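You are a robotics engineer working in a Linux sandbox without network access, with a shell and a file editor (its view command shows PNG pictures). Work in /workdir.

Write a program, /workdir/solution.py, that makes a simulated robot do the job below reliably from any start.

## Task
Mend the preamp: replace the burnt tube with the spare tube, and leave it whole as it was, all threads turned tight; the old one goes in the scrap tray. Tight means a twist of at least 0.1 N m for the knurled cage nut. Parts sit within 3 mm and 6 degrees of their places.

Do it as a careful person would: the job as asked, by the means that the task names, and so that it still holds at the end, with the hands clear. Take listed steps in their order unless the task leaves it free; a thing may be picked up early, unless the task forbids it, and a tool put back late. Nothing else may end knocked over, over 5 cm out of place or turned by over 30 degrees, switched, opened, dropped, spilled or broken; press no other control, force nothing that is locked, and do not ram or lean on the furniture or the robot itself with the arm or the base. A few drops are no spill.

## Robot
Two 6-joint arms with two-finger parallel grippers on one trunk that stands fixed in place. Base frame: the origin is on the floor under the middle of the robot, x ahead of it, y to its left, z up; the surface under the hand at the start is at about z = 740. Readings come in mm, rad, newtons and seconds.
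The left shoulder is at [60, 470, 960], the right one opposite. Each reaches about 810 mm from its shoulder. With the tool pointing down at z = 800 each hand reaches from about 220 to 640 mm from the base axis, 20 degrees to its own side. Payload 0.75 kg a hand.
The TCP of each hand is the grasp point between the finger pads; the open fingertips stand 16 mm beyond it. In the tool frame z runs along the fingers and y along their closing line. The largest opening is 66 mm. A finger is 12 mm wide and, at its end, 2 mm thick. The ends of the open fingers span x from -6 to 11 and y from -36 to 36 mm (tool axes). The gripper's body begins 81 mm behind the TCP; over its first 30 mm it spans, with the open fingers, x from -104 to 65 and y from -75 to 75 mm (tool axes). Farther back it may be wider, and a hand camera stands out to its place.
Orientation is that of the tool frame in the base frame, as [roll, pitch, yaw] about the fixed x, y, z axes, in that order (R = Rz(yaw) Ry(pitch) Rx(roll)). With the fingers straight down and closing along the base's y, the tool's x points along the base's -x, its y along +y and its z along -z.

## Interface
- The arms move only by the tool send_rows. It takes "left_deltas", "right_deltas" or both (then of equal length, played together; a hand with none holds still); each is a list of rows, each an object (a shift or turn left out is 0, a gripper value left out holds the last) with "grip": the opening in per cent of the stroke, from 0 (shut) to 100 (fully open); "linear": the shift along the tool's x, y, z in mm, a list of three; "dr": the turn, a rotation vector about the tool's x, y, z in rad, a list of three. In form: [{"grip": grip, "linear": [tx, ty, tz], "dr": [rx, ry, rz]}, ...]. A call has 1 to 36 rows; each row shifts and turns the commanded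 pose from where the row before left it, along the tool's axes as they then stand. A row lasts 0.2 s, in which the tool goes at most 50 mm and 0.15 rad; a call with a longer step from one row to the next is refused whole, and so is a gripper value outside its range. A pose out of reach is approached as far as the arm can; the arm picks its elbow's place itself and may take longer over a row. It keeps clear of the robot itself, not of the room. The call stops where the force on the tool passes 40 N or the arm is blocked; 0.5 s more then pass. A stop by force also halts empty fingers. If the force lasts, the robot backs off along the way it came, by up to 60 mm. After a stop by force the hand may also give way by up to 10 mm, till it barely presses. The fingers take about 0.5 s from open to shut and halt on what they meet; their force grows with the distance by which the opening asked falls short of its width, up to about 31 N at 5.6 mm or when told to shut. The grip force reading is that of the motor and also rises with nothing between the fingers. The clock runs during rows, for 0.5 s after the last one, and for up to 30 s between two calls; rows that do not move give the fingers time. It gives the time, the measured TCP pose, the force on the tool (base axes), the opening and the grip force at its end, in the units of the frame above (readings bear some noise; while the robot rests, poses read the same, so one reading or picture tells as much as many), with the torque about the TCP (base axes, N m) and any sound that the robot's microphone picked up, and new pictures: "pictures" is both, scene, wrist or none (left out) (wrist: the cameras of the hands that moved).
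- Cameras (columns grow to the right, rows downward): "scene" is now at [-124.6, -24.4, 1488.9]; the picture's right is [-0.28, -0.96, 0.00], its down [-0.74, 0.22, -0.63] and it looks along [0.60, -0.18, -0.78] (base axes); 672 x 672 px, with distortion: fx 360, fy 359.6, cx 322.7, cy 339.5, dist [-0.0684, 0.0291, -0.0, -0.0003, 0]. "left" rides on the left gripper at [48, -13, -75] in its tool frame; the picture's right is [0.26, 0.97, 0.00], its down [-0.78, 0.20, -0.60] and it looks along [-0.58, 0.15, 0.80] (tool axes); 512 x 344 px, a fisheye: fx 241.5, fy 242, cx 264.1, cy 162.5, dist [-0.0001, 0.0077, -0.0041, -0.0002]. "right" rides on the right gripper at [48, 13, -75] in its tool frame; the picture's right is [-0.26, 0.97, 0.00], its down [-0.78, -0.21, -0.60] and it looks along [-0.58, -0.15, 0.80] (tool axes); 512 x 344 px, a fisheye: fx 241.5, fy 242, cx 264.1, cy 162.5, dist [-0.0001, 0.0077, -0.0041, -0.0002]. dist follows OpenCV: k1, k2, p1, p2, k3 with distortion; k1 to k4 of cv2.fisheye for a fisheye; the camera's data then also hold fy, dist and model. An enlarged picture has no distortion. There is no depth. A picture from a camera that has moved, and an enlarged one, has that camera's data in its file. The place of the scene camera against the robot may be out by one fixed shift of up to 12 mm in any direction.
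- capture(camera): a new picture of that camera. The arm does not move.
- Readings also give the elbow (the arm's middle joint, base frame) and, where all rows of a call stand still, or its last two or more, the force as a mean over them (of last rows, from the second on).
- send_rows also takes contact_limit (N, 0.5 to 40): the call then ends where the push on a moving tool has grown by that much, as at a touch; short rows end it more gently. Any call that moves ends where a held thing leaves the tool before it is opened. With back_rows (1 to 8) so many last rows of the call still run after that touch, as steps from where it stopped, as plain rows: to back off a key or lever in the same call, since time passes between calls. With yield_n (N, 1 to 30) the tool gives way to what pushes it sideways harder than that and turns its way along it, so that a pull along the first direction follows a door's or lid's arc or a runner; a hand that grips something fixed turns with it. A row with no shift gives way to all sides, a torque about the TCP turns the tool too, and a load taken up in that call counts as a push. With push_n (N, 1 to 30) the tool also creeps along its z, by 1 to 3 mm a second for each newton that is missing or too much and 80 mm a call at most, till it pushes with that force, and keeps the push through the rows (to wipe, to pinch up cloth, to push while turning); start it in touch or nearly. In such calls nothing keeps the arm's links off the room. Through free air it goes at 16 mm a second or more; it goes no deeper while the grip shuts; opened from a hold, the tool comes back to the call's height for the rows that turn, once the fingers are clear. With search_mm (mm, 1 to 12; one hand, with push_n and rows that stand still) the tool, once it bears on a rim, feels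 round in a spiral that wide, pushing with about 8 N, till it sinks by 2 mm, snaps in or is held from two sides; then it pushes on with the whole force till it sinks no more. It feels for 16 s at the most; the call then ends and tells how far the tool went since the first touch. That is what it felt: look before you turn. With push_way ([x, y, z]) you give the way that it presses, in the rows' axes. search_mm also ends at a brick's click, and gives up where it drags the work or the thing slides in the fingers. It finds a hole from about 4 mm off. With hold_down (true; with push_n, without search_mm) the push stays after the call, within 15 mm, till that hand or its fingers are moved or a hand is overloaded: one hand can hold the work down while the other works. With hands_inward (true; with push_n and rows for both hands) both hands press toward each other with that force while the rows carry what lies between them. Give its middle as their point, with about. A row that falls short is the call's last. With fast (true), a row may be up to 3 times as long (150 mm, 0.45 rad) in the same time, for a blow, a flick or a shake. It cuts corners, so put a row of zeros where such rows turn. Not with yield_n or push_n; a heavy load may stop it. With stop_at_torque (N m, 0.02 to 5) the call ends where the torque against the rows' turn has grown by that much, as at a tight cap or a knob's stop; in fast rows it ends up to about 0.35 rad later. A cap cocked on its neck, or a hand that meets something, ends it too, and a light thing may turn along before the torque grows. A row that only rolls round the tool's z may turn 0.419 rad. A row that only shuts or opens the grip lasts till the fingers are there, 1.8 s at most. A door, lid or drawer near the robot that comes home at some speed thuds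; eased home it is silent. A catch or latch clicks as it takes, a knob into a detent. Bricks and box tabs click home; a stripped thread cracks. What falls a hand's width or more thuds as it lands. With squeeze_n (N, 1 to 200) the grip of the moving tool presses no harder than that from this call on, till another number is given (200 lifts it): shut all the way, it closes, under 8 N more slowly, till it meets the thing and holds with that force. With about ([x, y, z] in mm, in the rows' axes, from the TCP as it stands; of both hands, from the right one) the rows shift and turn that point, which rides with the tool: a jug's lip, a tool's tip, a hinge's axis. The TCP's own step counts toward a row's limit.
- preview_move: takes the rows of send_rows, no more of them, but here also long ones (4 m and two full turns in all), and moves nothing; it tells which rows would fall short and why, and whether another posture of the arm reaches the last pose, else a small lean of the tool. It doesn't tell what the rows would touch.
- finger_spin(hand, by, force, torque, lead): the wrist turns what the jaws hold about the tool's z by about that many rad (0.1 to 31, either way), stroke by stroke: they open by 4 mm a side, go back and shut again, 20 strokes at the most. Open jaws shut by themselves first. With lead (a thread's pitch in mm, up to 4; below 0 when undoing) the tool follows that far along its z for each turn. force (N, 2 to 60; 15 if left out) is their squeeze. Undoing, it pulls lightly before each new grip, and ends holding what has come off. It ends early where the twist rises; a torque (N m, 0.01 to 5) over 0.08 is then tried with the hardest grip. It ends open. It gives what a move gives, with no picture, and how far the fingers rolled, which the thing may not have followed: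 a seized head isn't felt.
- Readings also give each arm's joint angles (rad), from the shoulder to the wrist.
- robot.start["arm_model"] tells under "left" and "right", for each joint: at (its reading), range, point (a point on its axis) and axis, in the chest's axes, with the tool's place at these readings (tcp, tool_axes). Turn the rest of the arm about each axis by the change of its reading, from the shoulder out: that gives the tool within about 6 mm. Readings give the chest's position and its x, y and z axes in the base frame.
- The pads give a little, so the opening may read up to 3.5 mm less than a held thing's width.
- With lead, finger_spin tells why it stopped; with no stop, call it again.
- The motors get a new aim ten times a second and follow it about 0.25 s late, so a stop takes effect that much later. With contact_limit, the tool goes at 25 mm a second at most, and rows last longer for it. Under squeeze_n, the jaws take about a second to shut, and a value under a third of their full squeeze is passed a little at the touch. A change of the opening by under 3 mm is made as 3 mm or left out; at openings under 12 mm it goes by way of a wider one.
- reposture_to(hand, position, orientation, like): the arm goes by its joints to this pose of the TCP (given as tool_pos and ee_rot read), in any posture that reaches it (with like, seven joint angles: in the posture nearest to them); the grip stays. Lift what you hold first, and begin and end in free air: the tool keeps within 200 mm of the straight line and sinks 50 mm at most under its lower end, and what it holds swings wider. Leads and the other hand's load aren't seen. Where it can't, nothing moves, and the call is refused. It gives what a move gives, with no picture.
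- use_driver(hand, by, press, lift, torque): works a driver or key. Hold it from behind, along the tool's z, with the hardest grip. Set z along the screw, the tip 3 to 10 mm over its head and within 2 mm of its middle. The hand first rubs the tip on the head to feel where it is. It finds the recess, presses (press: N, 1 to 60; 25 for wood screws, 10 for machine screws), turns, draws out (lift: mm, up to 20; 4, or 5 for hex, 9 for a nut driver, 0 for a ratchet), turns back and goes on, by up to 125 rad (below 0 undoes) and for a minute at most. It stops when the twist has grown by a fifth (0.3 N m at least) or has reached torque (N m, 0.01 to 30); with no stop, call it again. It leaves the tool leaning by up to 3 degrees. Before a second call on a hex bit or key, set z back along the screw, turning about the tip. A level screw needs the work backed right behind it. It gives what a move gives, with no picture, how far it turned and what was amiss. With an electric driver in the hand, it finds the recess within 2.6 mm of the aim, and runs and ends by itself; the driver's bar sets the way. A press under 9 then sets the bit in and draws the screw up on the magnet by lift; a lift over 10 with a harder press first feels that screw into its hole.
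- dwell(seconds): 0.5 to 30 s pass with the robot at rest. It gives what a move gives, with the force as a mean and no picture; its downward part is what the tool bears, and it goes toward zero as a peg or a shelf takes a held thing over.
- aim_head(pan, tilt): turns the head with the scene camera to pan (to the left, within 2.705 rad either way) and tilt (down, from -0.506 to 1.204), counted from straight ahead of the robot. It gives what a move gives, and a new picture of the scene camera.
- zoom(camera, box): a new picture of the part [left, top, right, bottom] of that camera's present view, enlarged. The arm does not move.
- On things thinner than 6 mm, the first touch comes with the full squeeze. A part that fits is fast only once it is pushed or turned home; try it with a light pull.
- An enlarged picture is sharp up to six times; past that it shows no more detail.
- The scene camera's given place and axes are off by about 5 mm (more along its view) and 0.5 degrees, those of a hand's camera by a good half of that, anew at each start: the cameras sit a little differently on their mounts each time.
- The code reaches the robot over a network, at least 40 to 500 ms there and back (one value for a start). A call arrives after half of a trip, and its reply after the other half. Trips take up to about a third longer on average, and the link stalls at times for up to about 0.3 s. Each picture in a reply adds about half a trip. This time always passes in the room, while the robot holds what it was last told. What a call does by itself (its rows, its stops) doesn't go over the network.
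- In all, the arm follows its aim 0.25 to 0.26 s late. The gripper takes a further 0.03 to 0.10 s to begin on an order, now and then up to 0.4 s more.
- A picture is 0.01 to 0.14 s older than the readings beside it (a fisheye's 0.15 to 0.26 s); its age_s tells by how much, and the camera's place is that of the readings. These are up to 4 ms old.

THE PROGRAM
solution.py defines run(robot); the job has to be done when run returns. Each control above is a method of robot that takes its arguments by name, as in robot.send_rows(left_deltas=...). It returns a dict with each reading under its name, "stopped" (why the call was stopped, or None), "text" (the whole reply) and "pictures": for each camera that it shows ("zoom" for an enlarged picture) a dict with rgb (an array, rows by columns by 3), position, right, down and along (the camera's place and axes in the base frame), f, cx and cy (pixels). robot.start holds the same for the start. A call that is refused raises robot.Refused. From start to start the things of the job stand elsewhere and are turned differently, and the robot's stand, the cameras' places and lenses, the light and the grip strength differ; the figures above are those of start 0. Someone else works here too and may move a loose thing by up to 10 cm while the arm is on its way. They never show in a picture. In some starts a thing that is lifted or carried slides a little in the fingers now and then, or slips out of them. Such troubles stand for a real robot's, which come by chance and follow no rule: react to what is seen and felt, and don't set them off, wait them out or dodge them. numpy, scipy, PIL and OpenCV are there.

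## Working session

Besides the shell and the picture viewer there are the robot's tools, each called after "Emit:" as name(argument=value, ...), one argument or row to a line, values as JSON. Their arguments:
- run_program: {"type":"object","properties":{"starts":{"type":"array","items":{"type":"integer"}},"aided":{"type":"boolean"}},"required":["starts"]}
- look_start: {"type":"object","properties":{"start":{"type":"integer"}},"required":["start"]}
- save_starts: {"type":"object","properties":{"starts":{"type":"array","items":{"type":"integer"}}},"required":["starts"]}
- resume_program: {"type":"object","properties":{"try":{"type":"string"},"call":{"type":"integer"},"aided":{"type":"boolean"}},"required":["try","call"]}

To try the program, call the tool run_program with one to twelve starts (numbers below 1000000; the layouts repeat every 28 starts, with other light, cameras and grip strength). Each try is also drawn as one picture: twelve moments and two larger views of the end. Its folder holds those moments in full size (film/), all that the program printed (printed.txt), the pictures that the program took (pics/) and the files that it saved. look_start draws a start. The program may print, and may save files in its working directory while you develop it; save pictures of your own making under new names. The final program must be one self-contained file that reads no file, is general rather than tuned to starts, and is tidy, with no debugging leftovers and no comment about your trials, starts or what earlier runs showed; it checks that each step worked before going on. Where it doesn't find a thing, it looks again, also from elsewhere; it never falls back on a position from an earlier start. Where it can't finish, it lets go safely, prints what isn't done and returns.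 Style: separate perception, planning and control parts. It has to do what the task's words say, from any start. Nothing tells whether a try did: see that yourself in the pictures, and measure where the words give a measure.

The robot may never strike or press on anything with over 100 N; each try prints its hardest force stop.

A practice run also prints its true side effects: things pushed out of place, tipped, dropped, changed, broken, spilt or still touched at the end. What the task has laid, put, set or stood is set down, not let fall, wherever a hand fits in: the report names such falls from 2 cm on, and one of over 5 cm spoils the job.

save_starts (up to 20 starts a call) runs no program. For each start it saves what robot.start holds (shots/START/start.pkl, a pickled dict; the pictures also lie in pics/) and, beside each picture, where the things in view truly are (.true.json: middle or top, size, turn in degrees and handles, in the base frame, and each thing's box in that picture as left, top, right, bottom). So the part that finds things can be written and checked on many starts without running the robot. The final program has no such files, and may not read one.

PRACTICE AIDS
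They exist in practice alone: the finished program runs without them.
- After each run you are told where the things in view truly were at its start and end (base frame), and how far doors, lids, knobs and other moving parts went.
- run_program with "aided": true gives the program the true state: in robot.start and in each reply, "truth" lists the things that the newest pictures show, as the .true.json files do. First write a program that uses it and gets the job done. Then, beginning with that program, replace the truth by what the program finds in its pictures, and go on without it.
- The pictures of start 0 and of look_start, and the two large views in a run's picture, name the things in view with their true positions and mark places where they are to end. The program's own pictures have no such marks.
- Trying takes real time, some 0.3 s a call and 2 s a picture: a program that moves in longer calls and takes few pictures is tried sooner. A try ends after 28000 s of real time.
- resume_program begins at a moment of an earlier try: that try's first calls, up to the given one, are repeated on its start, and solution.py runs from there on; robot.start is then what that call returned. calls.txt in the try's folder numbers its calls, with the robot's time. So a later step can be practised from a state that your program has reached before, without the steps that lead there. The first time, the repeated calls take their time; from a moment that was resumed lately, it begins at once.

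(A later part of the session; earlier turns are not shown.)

```bash
cd /workdir && cat src/a_geom.py src/ba_vision.py
```

```text
import itertools

import cv2
import numpy as np
from scipy.optimize import least_squares
from scipy.spatial import ConvexHull
from scipy.spatial.transform import Rotation


class Setback(Exception):
    """A step did not work."""


# ======================================================================
# Geometry helpers (mm, rad; poses are 4x4 matrices)
# ======================================================================

X, Y, Z = np.eye(3)
DEG = np.pi / 180
DOWN = np.diag([-1.0, 1.0, -1.0])


def rot(vector):
    return Rotation.from_rotvec(np.array(vector, float)).as_matrix()


def rotvec(matrix):
    return Rotation.from_matrix(matrix).as_rotvec()


def pose(position=(0, 0, 0), rotation=np.eye(3)):
    result = np.eye(4)
    result[:3, :3] = rotation
    result[:3, 3] = position
    return result


def inv(frame):
    return pose(-frame[:3, :3].T @ frame[:3, 3], frame[:3, :3].T)


def carry(frame, points):
    return np.asarray(points, float) @ frame[:3, :3].T + frame[:3, 3]


def shifted(frame, shift):
    return pose(shift) @ frame


def twist_pose(twist, pivot):
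    """The motion that turns by twist[3:] about pivot and shifts by twist[:3]."""
    turn = rot(twist[3:])
    return pose(pivot - turn @ pivot + twist[:3], turn)


def motions_about(pivot, shifts, turns):
    """twist_pose for many shifts and turns at once."""
    motions = np.tile(np.eye(4), (len(turns), 1, 1))
    motions[:, :3, :3] = Rotation.from_rotvec(turns).as_matrix()
    motions[:, :3, 3] = pivot - motions[:, :3, :3] @ pivot + shifts
    return motions


def twist_between(start, end):
    return np.r_[end[:3, 3] - start[:3, 3], rotvec(end[:3, :3] @ start[:3, :3].T)]


def unit(vectors):
    vectors = np.asarray(vectors, float)
    return vectors / (np.linalg.norm(vectors, axis=-1, keepdims=True) + 1e-12)


def norm(vector):
    return float(np.linalg.norm(vector))


def wrap(angle, period=2 * np.pi):
    return (angle + period / 2) % period - period / 2


def ramp(values, zero, one):
    return np.clip((values - zero) / (one - zero), 0, 1)


def lattice(xs, ys, zs, spacing):
    """Points that fill a box, its faces included; each extent is a pair of limits or one number."""
    lines = [np.linspace(np.min(extent), np.max(extent), int(np.ceil(np.ptp(extent) / spacing)) + 1)
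             for extent in (xs, ys, zs)]
    return np.stack(np.meshgrid(*lines, indexing="ij"), -1).reshape(-1, 3)


def angles(count):
    return np.linspace(-np.pi, np.pi, count, endpoint=False)


def yaw_of(frame):
    return float(np.arctan2(frame[1, 0], frame[0, 0]))


def flat(position, yaw):
    return pose(position, rot(Z * yaw))


def upright(position, yaw, pitch=0.0):
    """A tool pose that points down, turned by yaw and then leaned by pitch about its closing line."""
    return pose(position, rot(Z * yaw) @ DOWN @ rot(Y * pitch))


# ======================================================================
# Perception: cameras, solid models and edge fitting
# ======================================================================


class View:
    """One picture with its lens and its pose in the base frame."""

    def __init__(self, picture, finest=np.inf):
        """finest is the longest focal length (pixels) that is of use; a finer picture is scaled down to it."""
        scale = min(1.0, finest / picture["f"])
        self.rgb = cv2.resize(np.asarray(picture["rgb"]), None, fx=scale, fy=scale, interpolation=cv2.INTER_AREA)
        self.height, self.width = self.rgb.shape[:2]
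        axes = np.array([picture["right"], picture["down"], picture["along"]], float).T
        self.frame = pose(picture["position"], Rotation.from_matrix(axes).as_matrix())
        self.focal = scale * np.array([picture["f"], picture.get("fy", picture["f"])])
        self.centre = scale * (np.array([picture["cx"], picture["cy"]]) + 0.5) - 0.5
        self.fisheye = picture.get("model") == "fisheye"
        self.dist = np.zeros(5)
        given = np.asarray(picture.get("dist", []), float)
        self.dist[:len(given)] = given
        self.tones = cv2.GaussianBlur(np.sqrt(self.rgb.astype(np.float32) / 255), (0, 0), 0.7)

    @property
    def eye(self):
        return self.frame[:3, 3]

    def _gain(self, square):
        k = self.dist
        if self.fisheye:
            return 1 + square * (k[0] + square * (k[1] + square * (k[2] + square * k[3])))
        return 1 + square * (k[0] + square * (k[1] + square * k[4]))

    def _skew(self, plane):
        x, y = plane[..., 0], plane[..., 1]
        p, q = self.dist[2:4]
        square = x * x + y * y
        return np.stack([2 * p * x * y + q * (square + 2 * x * x),
                         2 * q * x * y + p * (square + 2 * y * y)], -1)

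    def project(self, points):
        local = carry(inv(self.frame), points)
        if self.fisheye:
            radius = np.linalg.norm(local[..., :2], axis=-1, keepdims=True) + 1e-9
            angle = np.minimum(np.arctan2(radius, local[..., 2:]), 1.7)
            plane = local[..., :2] / radius * angle * self._gain(angle ** 2)
        else:
            plane = np.clip(local[..., :2] / np.maximum(local[..., 2:], 1e-3), -4, 4)
            plane = plane * self._gain((plane ** 2).sum(-1, keepdims=True)) + self._skew(plane)
        return plane * self.focal + self.centre

    def rays(self, pixels):
        seen = (np.asarray(pixels, float) - self.centre) / self.focal
        plane = seen
        for _ in range(6):
            skew = 0 if self.fisheye else self._skew(plane)
            plane = (seen - skew) / self._gain((plane ** 2).sum(-1, keepdims=True))
        if self.fisheye:
            angle = np.linalg.norm(plane, axis=-1, keepdims=True) + 1e-9
            local = np.concatenate([plane / angle * np.sin(angle), np.cos(angle)], -1)
        else:
            local = unit(np.concatenate([plane, np.ones_like(plane[..., :1])], -1))
        return local @ self.frame[:3, :3].T

    def on_level(self, pixels, height):
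        rays = self.rays(pixels)
        return self.eye + rays * (height - self.eye[2]) / rays[..., 2:]

    def shows(self, pixels, margin=4):
        pixels = np.asarray(pixels)
        inside = ((pixels > margin) & (pixels < np.array([self.width, self.height]) - 1 - margin)).all(-1)
        if self.fisheye:
            inside &= np.linalg.norm(pixels - [self.width / 2, self.height / 2], axis=-1) < 0.48 * self.width
        return inside

    def box_round(self, points, margin, least):
        """A square of the picture, for enlarging, that holds the points; None where it would be too large."""
        pixels = self.project(points)
        low, high = pixels.min(0), pixels.max(0)
        half = max((high - low).max() / 2 + margin, least / 2)
        if half > 0.4 * self.height:
            return None
        middle = np.clip((low + high) / 2, half, np.array([self.width, self.height]) - half)
        return [int(edge) for edge in (*(middle - half), *(middle + half))]

    def sample(self, pixels, image=None):
        pixels = np.asarray(pixels, np.float32)
        return cv2.remap(self.tones if image is None else image, pixels[..., 0], pixels[..., 1],
                         cv2.INTER_LINEAR, borderMode=cv2.BORDER_REPLICATE)


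def tone(red, green, blue):
    return np.sqrt(np.array([red, green, blue]) / 255)


UNKNOWN = np.full(3, np.nan)
SHINY = np.full(3, -1.0)


class Box:
    def __init__(self, xs, ys, zs, colour, fillet=0.0, weight=1.0):
        self.low, self.high = self.bounds = np.sort(np.array([xs, ys, zs], float)).T
        self.colour, self.fillet, self.weight = colour, fillet, weight

    def hit(self, eye, rays):
        first, second = (self.low - eye) / rays, (self.high - eye) / rays
        near, far = np.minimum(first, second).max(1), np.maximum(first, second).min(1)
        return np.where((near < far) & (near > 0), near, np.inf)

    def distance(self, points):
        return _outside(np.maximum(self.low - points, points - self.high))

    def edges(self, eye, spacing):
        low, high = self.low + self.fillet, self.high - self.fillet
        points, ways = [], []
        for axis in range(3):
            count = int((high[axis] - low[axis] - 2) / spacing) + 1
            steps = low[axis] + (high[axis] - low[axis]) * (np.arange(count) + 1) / (count + 1)
            for first in (low, high):
                for second in (low, high):
                    line = np.empty((count, 3))
                    line[:, axis] = steps
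                    line[:, axis - 1], line[:, axis - 2] = first[axis - 1], second[axis - 2]
                    points.append(line)
                    ways.append(np.tile(np.eye(3)[axis], (count, 1)))
        return _rounded(np.vstack(points), np.vstack(ways), eye, (low + high) / 2, self.fillet)


class Cylinder:
    """Upright in its part's frame."""

    def __init__(self, x, y, radius, zs, colour, fillet=0.0, weight=1.0):
        self.middle, self.radius, self.zs = np.array([x, y], float), radius, zs
        self.bounds = np.array([(x - radius, y - radius, zs[0]), (x + radius, y + radius, zs[1])])
        self.colour, self.fillet, self.weight = colour, fillet, weight

    def hit(self, eye, rays):
        offset = eye[:2] - self.middle
        a, b = (rays[:, :2] ** 2).sum(1) + 1e-12, rays[:, :2] @ offset
        square = b * b - a * (offset @ offset - self.radius ** 2)
        root = np.sqrt(np.maximum(square, 0))
        first, second = (self.zs[0] - eye[2]) / rays[:, 2], (self.zs[1] - eye[2]) / rays[:, 2]
        near = np.maximum((-b - root) / a, np.minimum(first, second))
        far = np.minimum((-b + root) / a, np.maximum(first, second))
        return np.where((square > 0) & (near < far) & (near > 0), near, np.inf)

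    def distance(self, points):
        radial = np.linalg.norm(points[..., :2] - self.middle, axis=-1) - self.radius
        return _outside(np.stack([radial, np.maximum(self.zs[0] - points[..., 2], points[..., 2] - self.zs[1])], -1))

    def edges(self, eye, spacing):
        radius, low, high = self.radius - self.fillet, self.zs[0] + self.fillet, self.zs[1] - self.fillet
        around = angles(max(10, int(8 * self.radius / spacing)))
        ring = np.c_[np.cos(around), np.sin(around), 0 * around]
        axis = np.r_[self.middle, 0]
        points = [axis + ring * radius + Z * level for level in (low, high)]
        ways = [np.cross(Z, ring)] * 2
        offset = eye[:2] - self.middle
        count = int((high - low) / spacing)
        if norm(offset) > 1.2 * self.radius and count:
            levels = low + (high - low) * (np.arange(count) + 0.5) / count
            for sign in (-1, 1):
                angle = np.arctan2(offset[1], offset[0]) + sign * np.arccos(self.radius / norm(offset))
                points.append(axis + radius * np.array([np.cos(angle), np.sin(angle), 0]) + np.outer(levels, Z))
                ways.append(np.tile(Z, (count, 1)))
        return _rounded(np.vstack(points), np.vstack(ways), eye, axis + Z * (low + high) / 2, self.fillet)


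class Dome:
    """A ball on its part's upright axis, of which the outline of the upper half shows."""

    fillet, weight = 0.0, 1.0

    def __init__(self, z, radius, colour):
        self.middle, self.radius, self.colour = Z * z, radius, colour

    def hit(self, eye, rays):
        along = rays @ (self.middle - eye)
        square = along ** 2 - norm(self.middle - eye) ** 2 + self.radius ** 2
        return np.where((square > 0) & (along > 0), along - np.sqrt(np.maximum(square, 0)), np.inf)

    def edges(self, eye, spacing):
        sight, sine = unit(eye - self.middle), self.radius / norm(eye - self.middle)
        around = Rotation.from_rotvec(np.outer(angles(int(7 * self.radius / spacing)), sight))
        outward = around.apply(unit(np.cross(sight, X + 0.3 * Y)))
        points = self.middle + self.radius * (sine * sight + np.sqrt(1 - sine ** 2) * outward)
        upper = points[:, 2] > self.middle[2] - 4
        return points[upper], np.cross(sight, outward)[upper], outward[upper]


class Hull:
    """A convex body; the ridges, pairs of corner numbers, are the edges that may be fitted."""

    fillet = 0.0

    def __init__(self, corners, colour=UNKNOWN, ridges=()):
        self.corners, self.colour, self.ridges = np.array(corners, float), colour, ridges
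        self.bounds, self.weight = self.corners, 1.0 if ridges else 0.0
        self.planes = np.unique(ConvexHull(self.corners).equations.round(6), axis=0)

    def hit(self, eye, rays):
        slope = rays @ self.planes[:, :3].T
        reach = -(self.planes[:, :3] @ eye + self.planes[:, 3]) / np.where(slope == 0, 1e-12, slope)
        near, far = np.where(slope < 0, reach, -np.inf).max(1), np.where(slope < 0, np.inf, reach).min(1)
        return np.where((near < far) & (far > 0), np.maximum(near, 0), np.inf)

    def distance(self, points):
        return (points @ self.planes[:, :3].T + self.planes[:, 3]).max(-1)

    def edges(self, eye, spacing):
        points, ways = [], []
        for ridge in self.ridges:
            start, end = self.corners[list(ridge)]
            count = int(norm(end - start) / spacing) + 1
            points.append(start + np.outer((np.arange(count) + 1) / (count + 1), end - start))
            ways.append(np.tile(unit(end - start), (count, 1)))
        return _rounded(np.vstack(points), np.vstack(ways), eye, self.corners.mean(0), 0.0)


def _outside(excess):
    """The signed distance from a body, given by how far points exceed it along each of its axes."""
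    return np.linalg.norm(np.maximum(excess, 0), axis=-1) + np.minimum(excess.max(-1), 0)


def _rounded(points, ways, eye, middle, fillet):
    """Edge points moved out to where a rounded edge shows its outline."""
    outward = unit(np.cross(ways, points - eye))
    outward *= np.sign(((points - middle) * outward).sum(1, keepdims=True) + 1e-9)
    return points + outward * fillet, ways, outward


def cast(eye, rays, scene):
    """Depth and nominal colour of what each ray meets; scene is a list of (solids, pose)."""
    depth, colour = np.full(len(rays), np.inf), np.tile(WOOD, (len(rays), 1))
    for solids, frame in scene:
        local_eye, local_rays = carry(inv(frame), eye), rays @ frame[:3, :3] + 1e-12
        for solid in solids:
            reach = solid.hit(local_eye, local_rays)
            nearer = reach < depth
            depth[nearer], colour[nearer] = reach[nearer], solid.colour
    return depth, colour


def visible_edges(view, bodies, others):
    """Points, directions, expected colour steps (zero: any step) and weights of the bodies' visible edges."""
    found = []
    for solids, frame in bodies:
        eye = carry(inv(frame), view.eye)
        spacing = float(np.clip(6 * norm(eye) / view.focal[0], 1.5, 4.0))
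        for solid in solids:
            if solid.weight:
                points, ways, outward = solid.edges(eye, spacing)
                found.append(np.c_[carry(frame, points), ways @ frame[:3, :3].T, outward @ frame[:3, :3].T,
                                   np.tile([solid.fillet, solid.weight], (len(points), 1))])
    found = np.vstack(found)
    found = found[view.shows(view.project(found[:, :3]))]
    points, ways, outward, fillet, weight = found[:, :3], found[:, 3:6], found[:, 6:9], found[:, 9], found[:, 10]
    distance = np.linalg.norm(points - view.eye, axis=1)
    aside = (np.maximum(1.3 * distance / view.focal[0], 0.3) + 0.5 * fillet)[:, None]
    scene = list(bodies) + list(others)
    inner_depth, inner = cast(view.eye, unit(points - outward * aside - view.eye), scene)
    outer_depth, outer = cast(view.eye, unit(points + outward * aside - view.eye), scene)
    slack = 2 + 5 * aside[:, 0]
    keep = (np.abs(inner_depth - distance) < slack + 4) & (outer_depth > distance - slack)
    shiny = (inner[:, 0] < 0) & (outer[:, 0] >= 0)
    steps = np.where(shiny[:, None] | (outer[:, :1] < 0), 0, np.nan_to_num(outer - inner))
    keep &= shiny | (np.linalg.norm(steps, axis=1) > 0.12)
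    keep &= np.abs((unit(points - view.eye) * ways).sum(1)) < 0.96
    return points[keep], outward[keep], ways[keep], steps[keep], weight[keep]


class Fit:
    """The motion about a pivot that brings a model onto the picture, and how well it lies there."""

    def __init__(self, twist, pivot, covariance, count, support):
        self.twist, self.motion, self.covariance = twist, twist_pose(twist, pivot), covariance
        self.count, self.support, self.merit = count, support, support * count ** 0.3

    def holds(self, support=0.5, count=12):
        return self.support >= support and self.count >= count


def agreement(change, steps):
    """How much of each change of colour goes the way of the expected step."""
    size = np.linalg.norm(change, axis=-1) + 1e-6
    along = np.where(steps.any(-1), np.maximum((change * unit(steps)).sum(-1), 0), 0.9 * size)
    return along * (along / size) ** 2


def edge_responses(view, points, outward, ways, steps, reach):
    """For each edge point, how well the picture shows its colour step at offsets across the edge."""
    pixels = view.project(points)
    along = unit(view.project(points + 0.1 * ways) - pixels)
    across = along[:, ::-1] * [1, -1]
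    across *= np.sign(((view.project(points + 0.1 * outward) - pixels) * across).sum(1, keepdims=True))
    offsets = np.arange(-reach - 1, reach + 1.25, 0.5)
    lines = pixels[:, None] + offsets[None, :, None] * across[:, None]
    profile = sum(view.sample(lines + side * along[:, None]) for side in (-1, 0, 1)) / 3
    change = profile[:, 4:] - profile[:, :-4]
    response = agreement(change, steps[:, None])
    return pixels, across, offsets[2:-2], response


def edge_peaks(offsets, response, count=3):
    """The strongest local maxima of each response: their offsets and strengths (0 to 1)."""
    before, here, after = response[:, :-2], response[:, 1:-1], response[:, 2:]
    height = np.where((here >= before) & (here > after), here, 0)
    place = offsets[1:-1] + 0.25 * (before - after) / np.minimum(before - 2 * here + after, -1e-9)
    best = np.argsort(-height, axis=1)[:, :count]
    height, place = np.take_along_axis(height, best, 1), np.take_along_axis(place, best, 1)
    strength = height ** 2 / (height ** 2 + 0.04 ** 2) * height / (height[:, :1] + 1e-9) ** 0.5 / (height + 1e-9) ** 0.5
    return np.where(height > 0, place, 0), strength


def fit_edges(view, bodies, others, pivot, spread, reaches=(8, 5, 3), start=None):
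    """Moves the bodies together till their edges lie on those of the picture.

    spread is the prior: standard deviations (or a covariance) of shift and turn about pivot.
    """
    spread = np.asarray(spread, float)
    covariance = spread if spread.ndim == 2 else np.diag(spread ** 2)
    prior = np.linalg.inv(covariance)
    twist = np.zeros(6) if start is None else np.r_[carry(start, pivot) - pivot, rotvec(start[:3, :3])]
    for reach in reaches:
        moved = [(solids, twist_pose(twist, pivot) @ frame) for solids, frame in bodies]
        points, outward, ways, steps, weight = visible_edges(view, moved, others)
        if len(points) < 6:
            return Fit(np.zeros(6), pivot, covariance, len(points), 0.0)
        pixels, across, offsets, response = edge_responses(view, points, outward, ways, steps, reach)
        place, strength = edge_peaks(offsets, response)
        slope = np.stack([((view.project(points + 0.01 * axis) - pixels) * across).sum(1) * 100
                          for axis in np.eye(3)], 1)
        jacobian = np.c_[slope, np.cross(points - pivot - twist[:3], slope)]
        worth = 0.5 / (1 + len(points) / 120)
        step = np.zeros(6)
        for width in np.geomspace(0.6 * reach, max(0.7, 0.2 * reach), 8):
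            miss = place - (jacobian @ step)[:, None]
            belief = strength * np.exp(-0.5 * (miss / width) ** 2)
            belief /= belief.sum(1, keepdims=True) + 0.15
            share = belief.sum(1)
            goal = (belief * place).sum(1) / (share + 1e-9)
            trust = worth * share * weight
            information = jacobian.T @ (jacobian * trust[:, None]) + prior
            step = np.linalg.solve(information, jacobian.T @ (trust * goal) - prior @ twist)
        twist = twist + step
    support = float(np.average((strength * (np.abs(miss) < 1.3)).max(1), weights=weight))
    return Fit(twist, pivot, np.linalg.inv(information), len(points), support)


def best_motion(view, bodies, others, motions, stride):
    """That one of many motions which lays the bodies' edges best on the picture, judged at a grain of stride pixels."""
    points, outward, _, steps, weight = visible_edges(view, bodies, others)
    if len(points) < 6:
        return np.eye(4)
    chosen = slice(None, None, 1 + len(points) // 260)
    points, outward, steps, weight = points[chosen], outward[chosen], steps[chosen], weight[chosen]
    across = unit(view.project(points + 0.1 * outward) - view.project(points)) * stride
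    soft, scores = cv2.GaussianBlur(view.tones, (0, 0), 0.5 * stride), []
    for batch in np.array_split(motions, 1 + len(motions) // 1000):
        pixels = view.project(points @ batch[:, :3, :3].transpose(0, 2, 1) + batch[:, None, :3, 3])
        response = agreement(view.sample(pixels + across, soft) - view.sample(pixels - across, soft), steps)
        scores.append((response ** 2 / (response ** 2 + 0.07 ** 2) * weight).sum(1))
    return motions[np.concatenate(scores).argmax()]


def search_picture(view, bodies, others, pivot, reach, rolls=(0.0,), stride=2.0):
    """The turn about the camera that lays the bodies best on the picture, within reach pixels."""
    sight = unit(pivot - view.eye)
    first = unit(np.cross(sight, view.frame[:3, 1]))
    aside = patch((-reach, reach), (-reach, reach), 0, stride) @ [first, np.cross(sight, first), sight] / view.focal[0]
    return best_motion(view, bodies, others, np.vstack([motions_about(view.eye, 0, aside) @ twist_pose(
        np.r_[0, 0, 0, sight * roll], view.eye) for roll in rolls]), stride)


def search_level(view, bodies, others, pivot, reach, turn):
    """The level shift (within reach mm) and turn (within turn rad) that lay the bodies best on the picture."""
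    step = max(1.2, reach / 12)
    shifts = patch((-reach, reach), (-reach, reach), 0, step)
    motions = [motions_about(pivot, shifts, np.tile(Z * yaw, (len(shifts), 1))) for yaw in lattice(0, 0, (-turn, turn), 0.045)[:, 2]]
    return best_motion(view, bodies, others, np.vstack(motions), max(1.5, 0.7 * step * view.focal[0] / norm(pivot - view.eye)))
```

```bash
cd /workdir && cat src/bb_parts.py src/bc_find.py
```

```text
# ======================================================================
# Perception: models of the things
# ======================================================================

WOOD, BLACK, TEAL, GREY = tone(225, 180, 125), tone(40, 37, 40), tone(50, 75, 85), tone(88, 82, 76)
RED, GOLD, SILVER, CREAM = tone(140, 58, 40), tone(190, 145, 40), tone(190, 180, 175), tone(140, 115, 85)
IVORY, BROWN, SCARLET, PAPER = tone(170, 155, 130), tone(160, 112, 68), tone(185, 48, 42), tone(200, 185, 165)

TABLE = 740.0
POST_Y, SOCKET_YS, PITCH, THREAD = 88.0, (-47.0, 0.0, 47.0), 1.0, 6.0
DECK, POST_TOP, TUBE_FOOT, BAR_FOOT, CAGE_FOOT, NUT_FOOT = 50.3, 143.0, 52.0, 123.0, 51.0, 135.0
NUT_HEIGHT, BAR_HEIGHT, CAGE_TOP, HANDLE_TOP, TUBE_HEIGHT, TRAY_FLOOR = 12.0, 9.0, 84.0, 100.5, 77.0, 4.0


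def finger_solids(opening, colour=UNKNOWN, margin=0.0):
    """Both fingers in the tool frame, grown by margin."""
    solids = []
    for side in (-1, 1):
        wedge = np.array([(-1.1, 0, 15), (8.4, 0, 15), (-1.1, 2.4, 15), (8.4, 2.4, 15),
                          (-20.8, 5.4, -40), (19, 5.4, -40), (-20.8, 27.5, -40), (19, 27.5, -40)])
        wedge += margin * np.array([(x, y, z) for z in (1, 0) for y in (-1, 1) for x in (-1, 1)])
        root = np.array([(x, y, z) for y in (5, 29) for x, z in
                         ((17, -32), (25, -33), (30, -39), (30, -48), (22, -80), (-28, -80), (-28, -52), (-21, -38))],
                        float)
        for corners in (wedge, root):
            corners[:, 1] = side * (corners[:, 1] + opening / 2)
        solids += [Hull(wedge, colour, () if margin else ((0, 1), (0, 4), (3, 7))), Hull(root)]
    return solids


def patch(xs, ys, z, spacing=4.0):
    return lattice(xs, ys, z, spacing)


def border(xs, ys, z, spacing=4.0):
    return np.vstack([patch(x, ys, z, spacing) for x in xs] + [patch(xs, y, z, spacing) for y in ys])


def circle(radius, z, x=0.0, y=0.0):
    around = angles(12)
    return np.c_[x + radius * np.cos(around), y + radius * np.sin(around), z + 0 * around]


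class Thing:
    """A thing with its model and its place in the frame of what bears it: the preamp, a hand, or the table.

    solids are what the cameras see and bulk is what the hands keep clear of. rest is its frame against
    the spot where it lies on the table. marks are level sets of points over that spot, each with the
    shade it shows. A turn by period about the upright leaves it looking the same. berth is the room that
    is kept round it, and opening how wide the fingers come to it. A part of the preamp has a seat there:
    it is clear of the rest rise mm above it, begins to fit entry mm above it with its point at the height
    lead, rests perch mm above it when let go too soon, and goes home under the presses (N).
    """

    solids, bulk, marks, rest, period = [], [], [], np.eye(4), 2 * np.pi
    weight, berth, width, opening, squeeze = 0.0, 50.0, 0.0, 0.0, 30
    rise, entry, lead, perch, presses = 45.0, 0.0, 0.0, 0.0, ()

    def __init__(self, name, place=None, bearer=None):
        self.name, self.place, self.bearer = name, place, bearer
        self.seat, self.seated = None if bearer is None else place.copy(), bearer is not None
        self.doubt, self.last = 5.0, None
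        corners = np.vstack([solid.bounds for solid in self.bulk])
        self.extent = Box(*zip(corners.min(0), corners.max(0)), UNKNOWN)

    @property
    def known(self):
        return self.place is not None and (not isinstance(self.bearer, Thing) or self.bearer.known)

    @property
    def frame(self):
        return self.place if self.bearer is None else self.bearer.frame @ self.place

    @property
    def body(self):
        return self.solids, self.frame

    @property
    def corners(self):
        return carry(self.frame, lattice(*zip(self.extent.low, self.extent.high), 1000))

    @property
    def middle(self):
        return self.corners.mean(0)

    @property
    def spot(self):
        return self.frame @ inv(self.rest)

    def put(self, frame):
        self.place = frame if self.bearer is None else inv(self.bearer.frame) @ frame

    def hand_to(self, bearer):
        frame = self.frame
        self.bearer = bearer
        self.put(frame)

    def lay(self, spot, level=TABLE):
        self.bearer, self.place = None, flat((*spot[:2, 3], level), yaw_of(spot)) @ self.rest

    def lose(self):
        self.last = self.frame
        self.bearer, self.place, self.seated = None, None, False


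class Preamp(Thing):
    """Without its loose parts; the origin lies on the table under the middle socket, x points to its back."""

    bulk = [Box((-39, 116), (-110, 110), (1, DECK), TEAL, 1.5),
            Box((60.9, 107.7), (7.2, 82.7), (40, 95.8), BLACK, 4),
            *(Cylinder(86, y, 12, (40, 90.3), SILVER, 2) for y in (-35.3, -75.2)),
            *(Cylinder(0, y, 4.8, (40, BAR_FOOT - 2), SHINY, weight=0.6) for y in (-POST_Y, POST_Y)),
            *(Cylinder(0, y, 2.9, (BAR_FOOT - 2, POST_TOP - 2), SHINY, weight=0.6) for y in (-POST_Y, POST_Y))]
    solids = [*bulk, Box((-39.4, -39), (-109, 109), (2, DECK - 1), CREAM, weight=0),
              *(Cylinder(0, y, 17, (40, 62.3), IVORY) for y in SOCKET_YS)]
    marks = [("pale", np.vstack([circle(6, 90, 86, y) for y in (-35.3, -75.2)])),
             ("dark", patch((70, 102), (14, 76), 95)),
             ("teal", patch(-34, (-104, 104), DECK)),
             ("not dark", np.vstack([patch((-39, 0), y, 0) for y in (-124, 124)]))]
    closed_marks = [*marks, ("pale", patch((-2, 2), (-18, 18), CAGE_FOOT + HANDLE_TOP)),
                    ("dark", border((-22, 22), (-102, 102), NUT_FOOT))]


class Cage(Thing):
    ends = sorted([side * slot + edge for side in (-1, 1) for slot in (40, 54, 68) for edge in (-3.7, 3.7)] + [-106, 106])
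    sheet = (CAGE_TOP - 1.5, CAGE_TOP)
    handle = Box((-6.5, 6.5), (-23, 23), (CAGE_TOP - 2, HANDLE_TOP), SILVER, 2)
    solids = [handle]
    for first in range(0, len(ends), 2):
        solids.append(Box((-17, 17), ends[first:first + 2], sheet, BLACK))
    for side in (-1, 1):
        solids += [Box((side * 17, side * 28), (-106, 106), sheet, BLACK),
                   Box((-28, 28), (side * 103, side * 106), (0, sheet[0]), BLACK),
                   Box((side * 24, side * 27), (-103, 103), (2, sheet[0] - 1), UNKNOWN, weight=0)]
    bulk = [handle, Box((-28, 28), (-106, 106), (0, CAGE_TOP), BLACK)]
    marks = [("pale", patch((-2, 2), (-18, 18), HANDLE_TOP)), ("dark", border((-22, 22), (-100, 100), CAGE_TOP)),
             ("not dark", border((-42, 42), (-122, 122), CAGE_TOP))]
    period, weight, width, opening = np.pi, 2.8, 13.5, 30.0
    rise, entry, lead, presses = 105.0, 10.0, CAGE_TOP, (4, 6)


class Bar(Thing):
    bulk = [Box((-12.2, 12.2), (-98, 98), (0, BAR_HEIGHT), RED)]
    solids = [*bulk, *(Cylinder(0, y, radius, (BAR_HEIGHT - 0.1, BAR_HEIGHT + 0.05), BLACK, weight=0.6)
                       for y, radius in ((-POST_Y, 3.4), (POST_Y, 3.4), *((y, 5.0) for y in SOCKET_YS)))]
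    marks = [("red", border((-8, 8), (-93, 93), BAR_HEIGHT)), ("not red", border((-24, 24), (-110, 110), BAR_HEIGHT))]
    period, weight, width, opening = np.pi, 0.5, 23.0, 38.0
    entry, presses = 20.0, (2, 4)


class Nut(Thing):
    bulk = [Cylinder(0, 0, 9.7, (0, NUT_HEIGHT), GOLD, 0.7)]
    solids = [*bulk, Cylinder(0, 0, 2.7, (NUT_HEIGHT - 0.1, NUT_HEIGHT + 0.05), tone(95, 50, 15))]
    marks = [("gold", circle(6, NUT_HEIGHT)), ("not gold", circle(20, NUT_HEIGHT / 2))]
    period, weight, width, opening, squeeze = 0.0, 0.3, 18.2, 29.0, 200
    perch = THREAD


class Tube(Thing):
    """The origin lies between the ends of the pins, z points to the tip."""

    solids = [Cylinder(0, 0, 7.5, (0, 11.5), UNKNOWN, weight=0), Cylinder(0, 0, 14.5, (11.5, 27), BLACK, 1),
              Cylinder(0, 0, 7.3, (31, 54), GREY, weight=0.7), Dome(58, 13.2, SHINY)]
    bulk = [Cylinder(0, 0, 9, (0, 12), BLACK), Cylinder(0, 0, 14, (12, 63), BLACK),
            Cylinder(0, 0, 9, (63, 70), BLACK), Cylinder(0, 0, 2.5, (70, TUBE_HEIGHT), BLACK)]
    rest = pose((-38.5, 0, 15.3), rot(Y * 92.5 * DEG))
    marks = [("dark", patch((-24, -14), (-11, 11), 14, 2.5)), ("dim", patch((-6, 14), (-4, 4), 14, 2.5)),
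             ("not dark", np.vstack([patch((-2, 14), y, 14) for y in (-14, 14)])),
             ("wood", border((-50, 48), (-26, 26), 8))]
    weight, berth, width, opening, squeeze = 0.4, 110.0, 25.0, 36.0, 26
    entry, perch, presses = 11.0, 3.0, (4, 8, 11, 14)


class Tray(Thing):
    bulk = [Box((-65, 65), (-45, 45), (0, TRAY_FLOOR), SCARLET),
            *(Box((side * 62, side * 65), (-45, 45), (0, 26), SCARLET) for side in (-1, 1)),
            *(Box((-65, 65), (side * 42, side * 45), (0, 26), SCARLET) for side in (-1, 1))]
    solids = [Hull([(x * (65 - taper), y * (45 - taper), z) for z, taper in ((0, 3), (26, 0))
                    for x, y in ((1, 1), (-1, 1), (-1, -1), (1, -1))], SCARLET,
                   [(first + side, first + (side + 1) % 4) for first in (0, 4) for side in range(4)])]
    marks = [("red", border((-60, 60), (-40, 40), 26)), ("red", patch((-40, 40), (-24, 24), 26, 8)),
             ("not red", border((-72, 72), (-52, 52), 26))]
    period, berth = np.pi, 70.0


class Stand(Thing):
    bulk = [Box((-30, 30), (-30, 30), (0, 18), BROWN)]
    solids = [*bulk, Cylinder(0, 0, 10.5, (17.9, 18.05), tone(95, 62, 35))]
    marks = [("brown", border((-24, 24), (-24, 24), 18)), ("dim", circle(5, 18)),
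             ("not brown", border((-42, 42), (-42, 42), 12)), ("wood", border((-46, 46), (-46, 46), 6))]
    period = np.pi / 2


class Leaflet(Thing):
    """The folded card behind the preamp; the origin is the middle of its front foot."""

    bulk = [Hull([(x, y, z) for y in (-210, 210) for x, z in ((0, 0), (193, 0), (125, 265), (135, 265))], PAPER)]
    solids = bulk
    marks = [("paper", patch(8, (-200, 200), 12)), ("not paper", patch(-14, (-200, 200), 0)),
             *(("paper", np.vstack([patch(z / 2, y, z) for y in (-203, 203)])) for z in (60, 140)),
             *(("not paper", np.vstack([patch(z / 2, y, z) for y in (-225, 225)])) for z in (30, 90))]


class Trunk(Thing):
    """The robot's own plate with the feet of its arms."""

    bulk = [Box((-300, 175), (-620, 620), (793, 834), UNKNOWN, weight=0),
            *(Cylinder(60, y, 105, (834, 925), UNKNOWN, weight=0) for y in (-470, 470))]
    solids = bulk


# ======================================================================
# Perception: finding things by their colours
# ======================================================================

BENCH = (120.0, 860.0), (-480.0, 820.0)


def level_grid(area, level, cell):
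    xs, ys = (np.arange(low, high + cell, cell) for low, high in area)
    return np.stack(np.meshgrid(xs, ys, [level], indexing="ij"), -1)[:, :, 0]


class Shades:
    """How much each pixel looks like each kind of surface (0 to 1), judged against the table's colour."""

    def __init__(self, view, covers=(), table=None):
        self.view = view
        self.pixels = np.stack(np.meshgrid(np.arange(0, view.width, 4), np.arange(0, view.height, 4)), -1) + 1.5
        self.rays = view.rays(self.pixels.reshape(-1, 2))
        ground = view.on_level(self.pixels, TABLE)
        bench = self.cover(covers) & (self.rays[:, 2].reshape(ground.shape[:2]) < -0.2)
        for axis, (low, high) in enumerate(BENCH):
            bench &= (ground[..., axis] > low) & (ground[..., axis] < high)
        colours = 255 * view.tones ** 2 + 2
        self.table = self._table_colour(view.sample(self.pixels, colours)[bench]) if table is None else table
        red, light, blue = (colours / self.table).transpose(2, 0, 1)
        green, blue = light / red, blue / light
        cool = green * blue
        self.maps = {
            "dark": ramp(light, 0.55, 0.36) * ramp(cool, 0.85, 1.1),
            "dim": ramp(light, 0.72, 0.5),
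            "red": ramp(green, 0.8, 0.66),
            "gold": ramp(blue / green, 0.88, 0.72) * ramp(green, 0.6, 0.7) * ramp(light, 0.15, 0.3),
            "teal": ramp(green, 1.1, 1.35),
            "pale": ramp(cool, 1.1, 1.3) * ramp(light, 0.4, 0.7),
            "paper": ramp(cool, 1.12, 1.3) * ramp(green, 1.0, 1.1),
            "brown": ramp(green, 0.98, 0.9) * ramp(green, 0.7, 0.8) * ramp(light, 0.95, 0.8),
            "wood": (ramp(light, 0.3, 0.45) * ramp(green, 0.76, 0.84) * ramp(green, 1.28, 1.2)
                     * ramp(blue, 0.72, 0.82) * ramp(blue, 1.4, 1.28))}

    def cover(self, bodies):
        """Leaves out of account what these bodies hide."""
        seen = np.isinf(cast(self.view.eye, self.rays, bodies)[0]).reshape(self.pixels.shape[:2])
        seen &= self.view.shows(self.pixels, 1)
        self.seen = cv2.resize(seen.astype(np.float32), (self.view.width, self.view.height))
        return seen

    def share_seen(self, marks, spot):
        pixels = self.view.project(carry(spot, np.vstack([points for _, points in marks])))[None]
        return float((self.view.sample(pixels, self.seen) * self.view.shows(pixels, 1)).mean())

    @staticmethod
    def _table_colour(colours):
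        red, green, blue = colours.T
        woody = colours[(green > 0.62 * red) & (green < 0.93 * red) & (blue > 0.35 * red) & (blue < 0.74 * red) & (red > 60)]
        if len(woody) < 30:
            return (255 * WOOD ** 2).astype(np.float32)
        return np.median(woody[woody[:, 0] >= np.median(woody[:, 0])], axis=0)

    def at(self, shade, points, unseen=0.5):
        """The shade where the points show; a shade's name may begin with 'not'."""
        pixels = self.view.project(points)
        value = self.view.sample(pixels, self.maps[shade.removeprefix("not ")])
        seen = self.view.sample(pixels, self.seen) * self.view.shows(pixels, 1)
        return seen * (1 - value if shade.startswith("not ") else value) + (1 - seen) * unseen

    def score(self, marks, spot):
        """How well the marks fit at one spot (0 to 1)."""
        shares = [self.at(shade, carry(spot, points)[None], 0.6).mean() for shade, points in marks]
        return float(np.prod(shares)) ** (1 / len(marks))

    def matches(self, marks, area, yaws, level=TABLE, cell=3.0, count=3):
        """The spots in the area where the marks fit best, each with its score (0 to 1)."""
        pad = int(max(np.linalg.norm(points[:, :2], axis=1).max() for _, points in marks) / cell) + 2
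        wide = [(low - pad * cell, high + pad * cell) for low, high in area]
        plans = [self.at(shade, level_grid(wide, level + points[0, 2], cell), 0.4).astype(np.float32)
                 for shade, points in marks]
        scores = np.ones((len(yaws), plans[0].shape[0] - 2 * pad, plans[0].shape[1] - 2 * pad), np.float32)
        for score, yaw in zip(scores, yaws):
            for plan, (_, points) in zip(plans, marks):
                kernel = np.zeros((2 * pad + 1, 2 * pad + 1), np.float32)
                cells = np.round(points @ rot(Z * yaw).T / cell).astype(int) + pad
                np.add.at(kernel, (cells[:, 0], cells[:, 1]), 1 / len(points))
                score *= np.maximum(cv2.matchTemplate(plan, kernel, cv2.TM_CCORR), 0)
        found, near = [], int(30 / cell)
        for _ in range(count):
            turn, row, column = np.unravel_index(scores.argmax(), scores.shape)
            spot = flat((area[0][0] + row * cell, area[1][0] + column * cell, level), yaws[turn])
            found.append((float(scores.max()) ** (1 / len(marks)), spot))
            alike = np.abs(wrap(np.array(yaws) - yaws[turn])) < np.pi / 2
            scores[alike, max(row - near, 0):row + near, max(column - near, 0):column + near] = 0
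        return found


def square(spot, half):
    return [(middle - half, middle + half) for middle in spot[:2, 3]]


def yaws_of(thing, step=9 * DEG):
    return np.arange(0, thing.period + 1e-6 - step / 2, step) if thing.period else [0.0]


def lay_by_picture(thing, spots, shades, others):
    """Lays a thing near that one of the spots where the picture bears it out best; tells how well edges and marks do."""
    found = []
    for spot in spots:
        thing.lay(spot)
        start = search_level(shades.view, [thing.body], others, thing.middle, 15, 0.27 if thing.period else 0)
        fit = fit_edges(shades.view, [thing.body], others, thing.middle, (8, 8, 2, 0.02, 0.02, 0.15), (6, 4, 3), start=start)
        spot = fit.motion @ thing.spot
        found.append((fit.support * fit.holds(0), shades.score(thing.marks, spot), spot))
    support, score, spot = max(found, key=lambda each: each[0] * each[1] ** 2)
    thing.lay(spot)
    return support, score


class FreeTable:
    """How far each point of the table is from its rim and from anything that is not bare wood."""

    CELL = 4.0

    def __init__(self):
        self.grid = level_grid(BENCH, TABLE, self.CELL)
        self.top, self.bare, self.room = np.zeros((3, *self.grid.shape[:2]), np.float32)

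    def cells(self, points):
        cells = np.round((points[..., :2] - [BENCH[0][0], BENCH[1][0]]) / self.CELL).astype(np.int32)
        return np.clip(cells, 0, np.array(self.room.shape, np.int32) - 1)

    def span(self, cells):
        return cv2.fillConvexPoly(np.zeros(self.room.shape, np.uint8), cv2.convexHull(cells[:, ::-1].astype(np.int32)), 1)

    def find_top(self, shades, footing):
        """The table's top spans the largest even patch of wood, the points that things stand on, and the patches between."""
        light = cv2.GaussianBlur(np.log(shades.view.sample(shades.view.project(self.grid)) + 0.05), (0, 0), 1)
        step = np.linalg.norm(np.gradient(light, axis=(0, 1)), axis=(0, 3))
        even = ((shades.at("wood", self.grid, unseen=0) > 0.5) & (step < 0.03)).astype(np.uint8)
        count, labels = cv2.connectedComponents(cv2.erode(even, np.ones((3, 3))), connectivity=4)
        if count < 2:
            raise Setback("the table does not show")
        largest = 1 + np.bincount(labels.ravel())[1:].argmax()
        sure = np.vstack([np.argwhere(labels == largest), self.cells(footing)])
        within = np.flatnonzero(np.bincount(labels[(self.span(sure) > 0) & (labels > 0)]) > 20)
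        self.top = self.span(np.vstack([sure, np.argwhere(np.isin(labels, within))]))

    def update(self, shades, footing):
        if not self.top.any():
            self.find_top(shades, footing)
        self.bare = shades.at("wood", self.grid, unseen=self.bare) * self.top
        bare = cv2.morphologyEx((self.bare > 0.5).astype(np.uint8), cv2.MORPH_CLOSE, np.ones((2, 2), np.uint8))
        bare[[0, -1], :], bare[:, [0, -1]] = 0, 0
        self.room = cv2.distanceTransform(bare, cv2.DIST_L2, 5) * self.CELL

    def distance(self, points):
        cells = self.cells(points)
        return self.room[cells[..., 0], cells[..., 1]]


def mottle(view, tube):
    """How uneven a tube's dome looks: a sound one mirrors the room, a burnt one is an even milky white."""
    sight = unit(carry(tube.frame, 63 * Z) - view.eye)
    side = unit(np.cross(sight, X))
    disc = patch((-8, 8), (-8, 8), 0, 0.8)
    disc = disc[np.linalg.norm(disc, axis=1) < 8]
    points = carry(tube.frame, 66 * Z) + disc[:, :1] * side + disc[:, 1:2] * np.cross(sight, side)
    light = view.sample(view.project(points)[None]).mean(-1) ** 2
    return float(np.subtract(*np.percentile(light, [80, 20])) / (np.median(light) + 0.02))
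```

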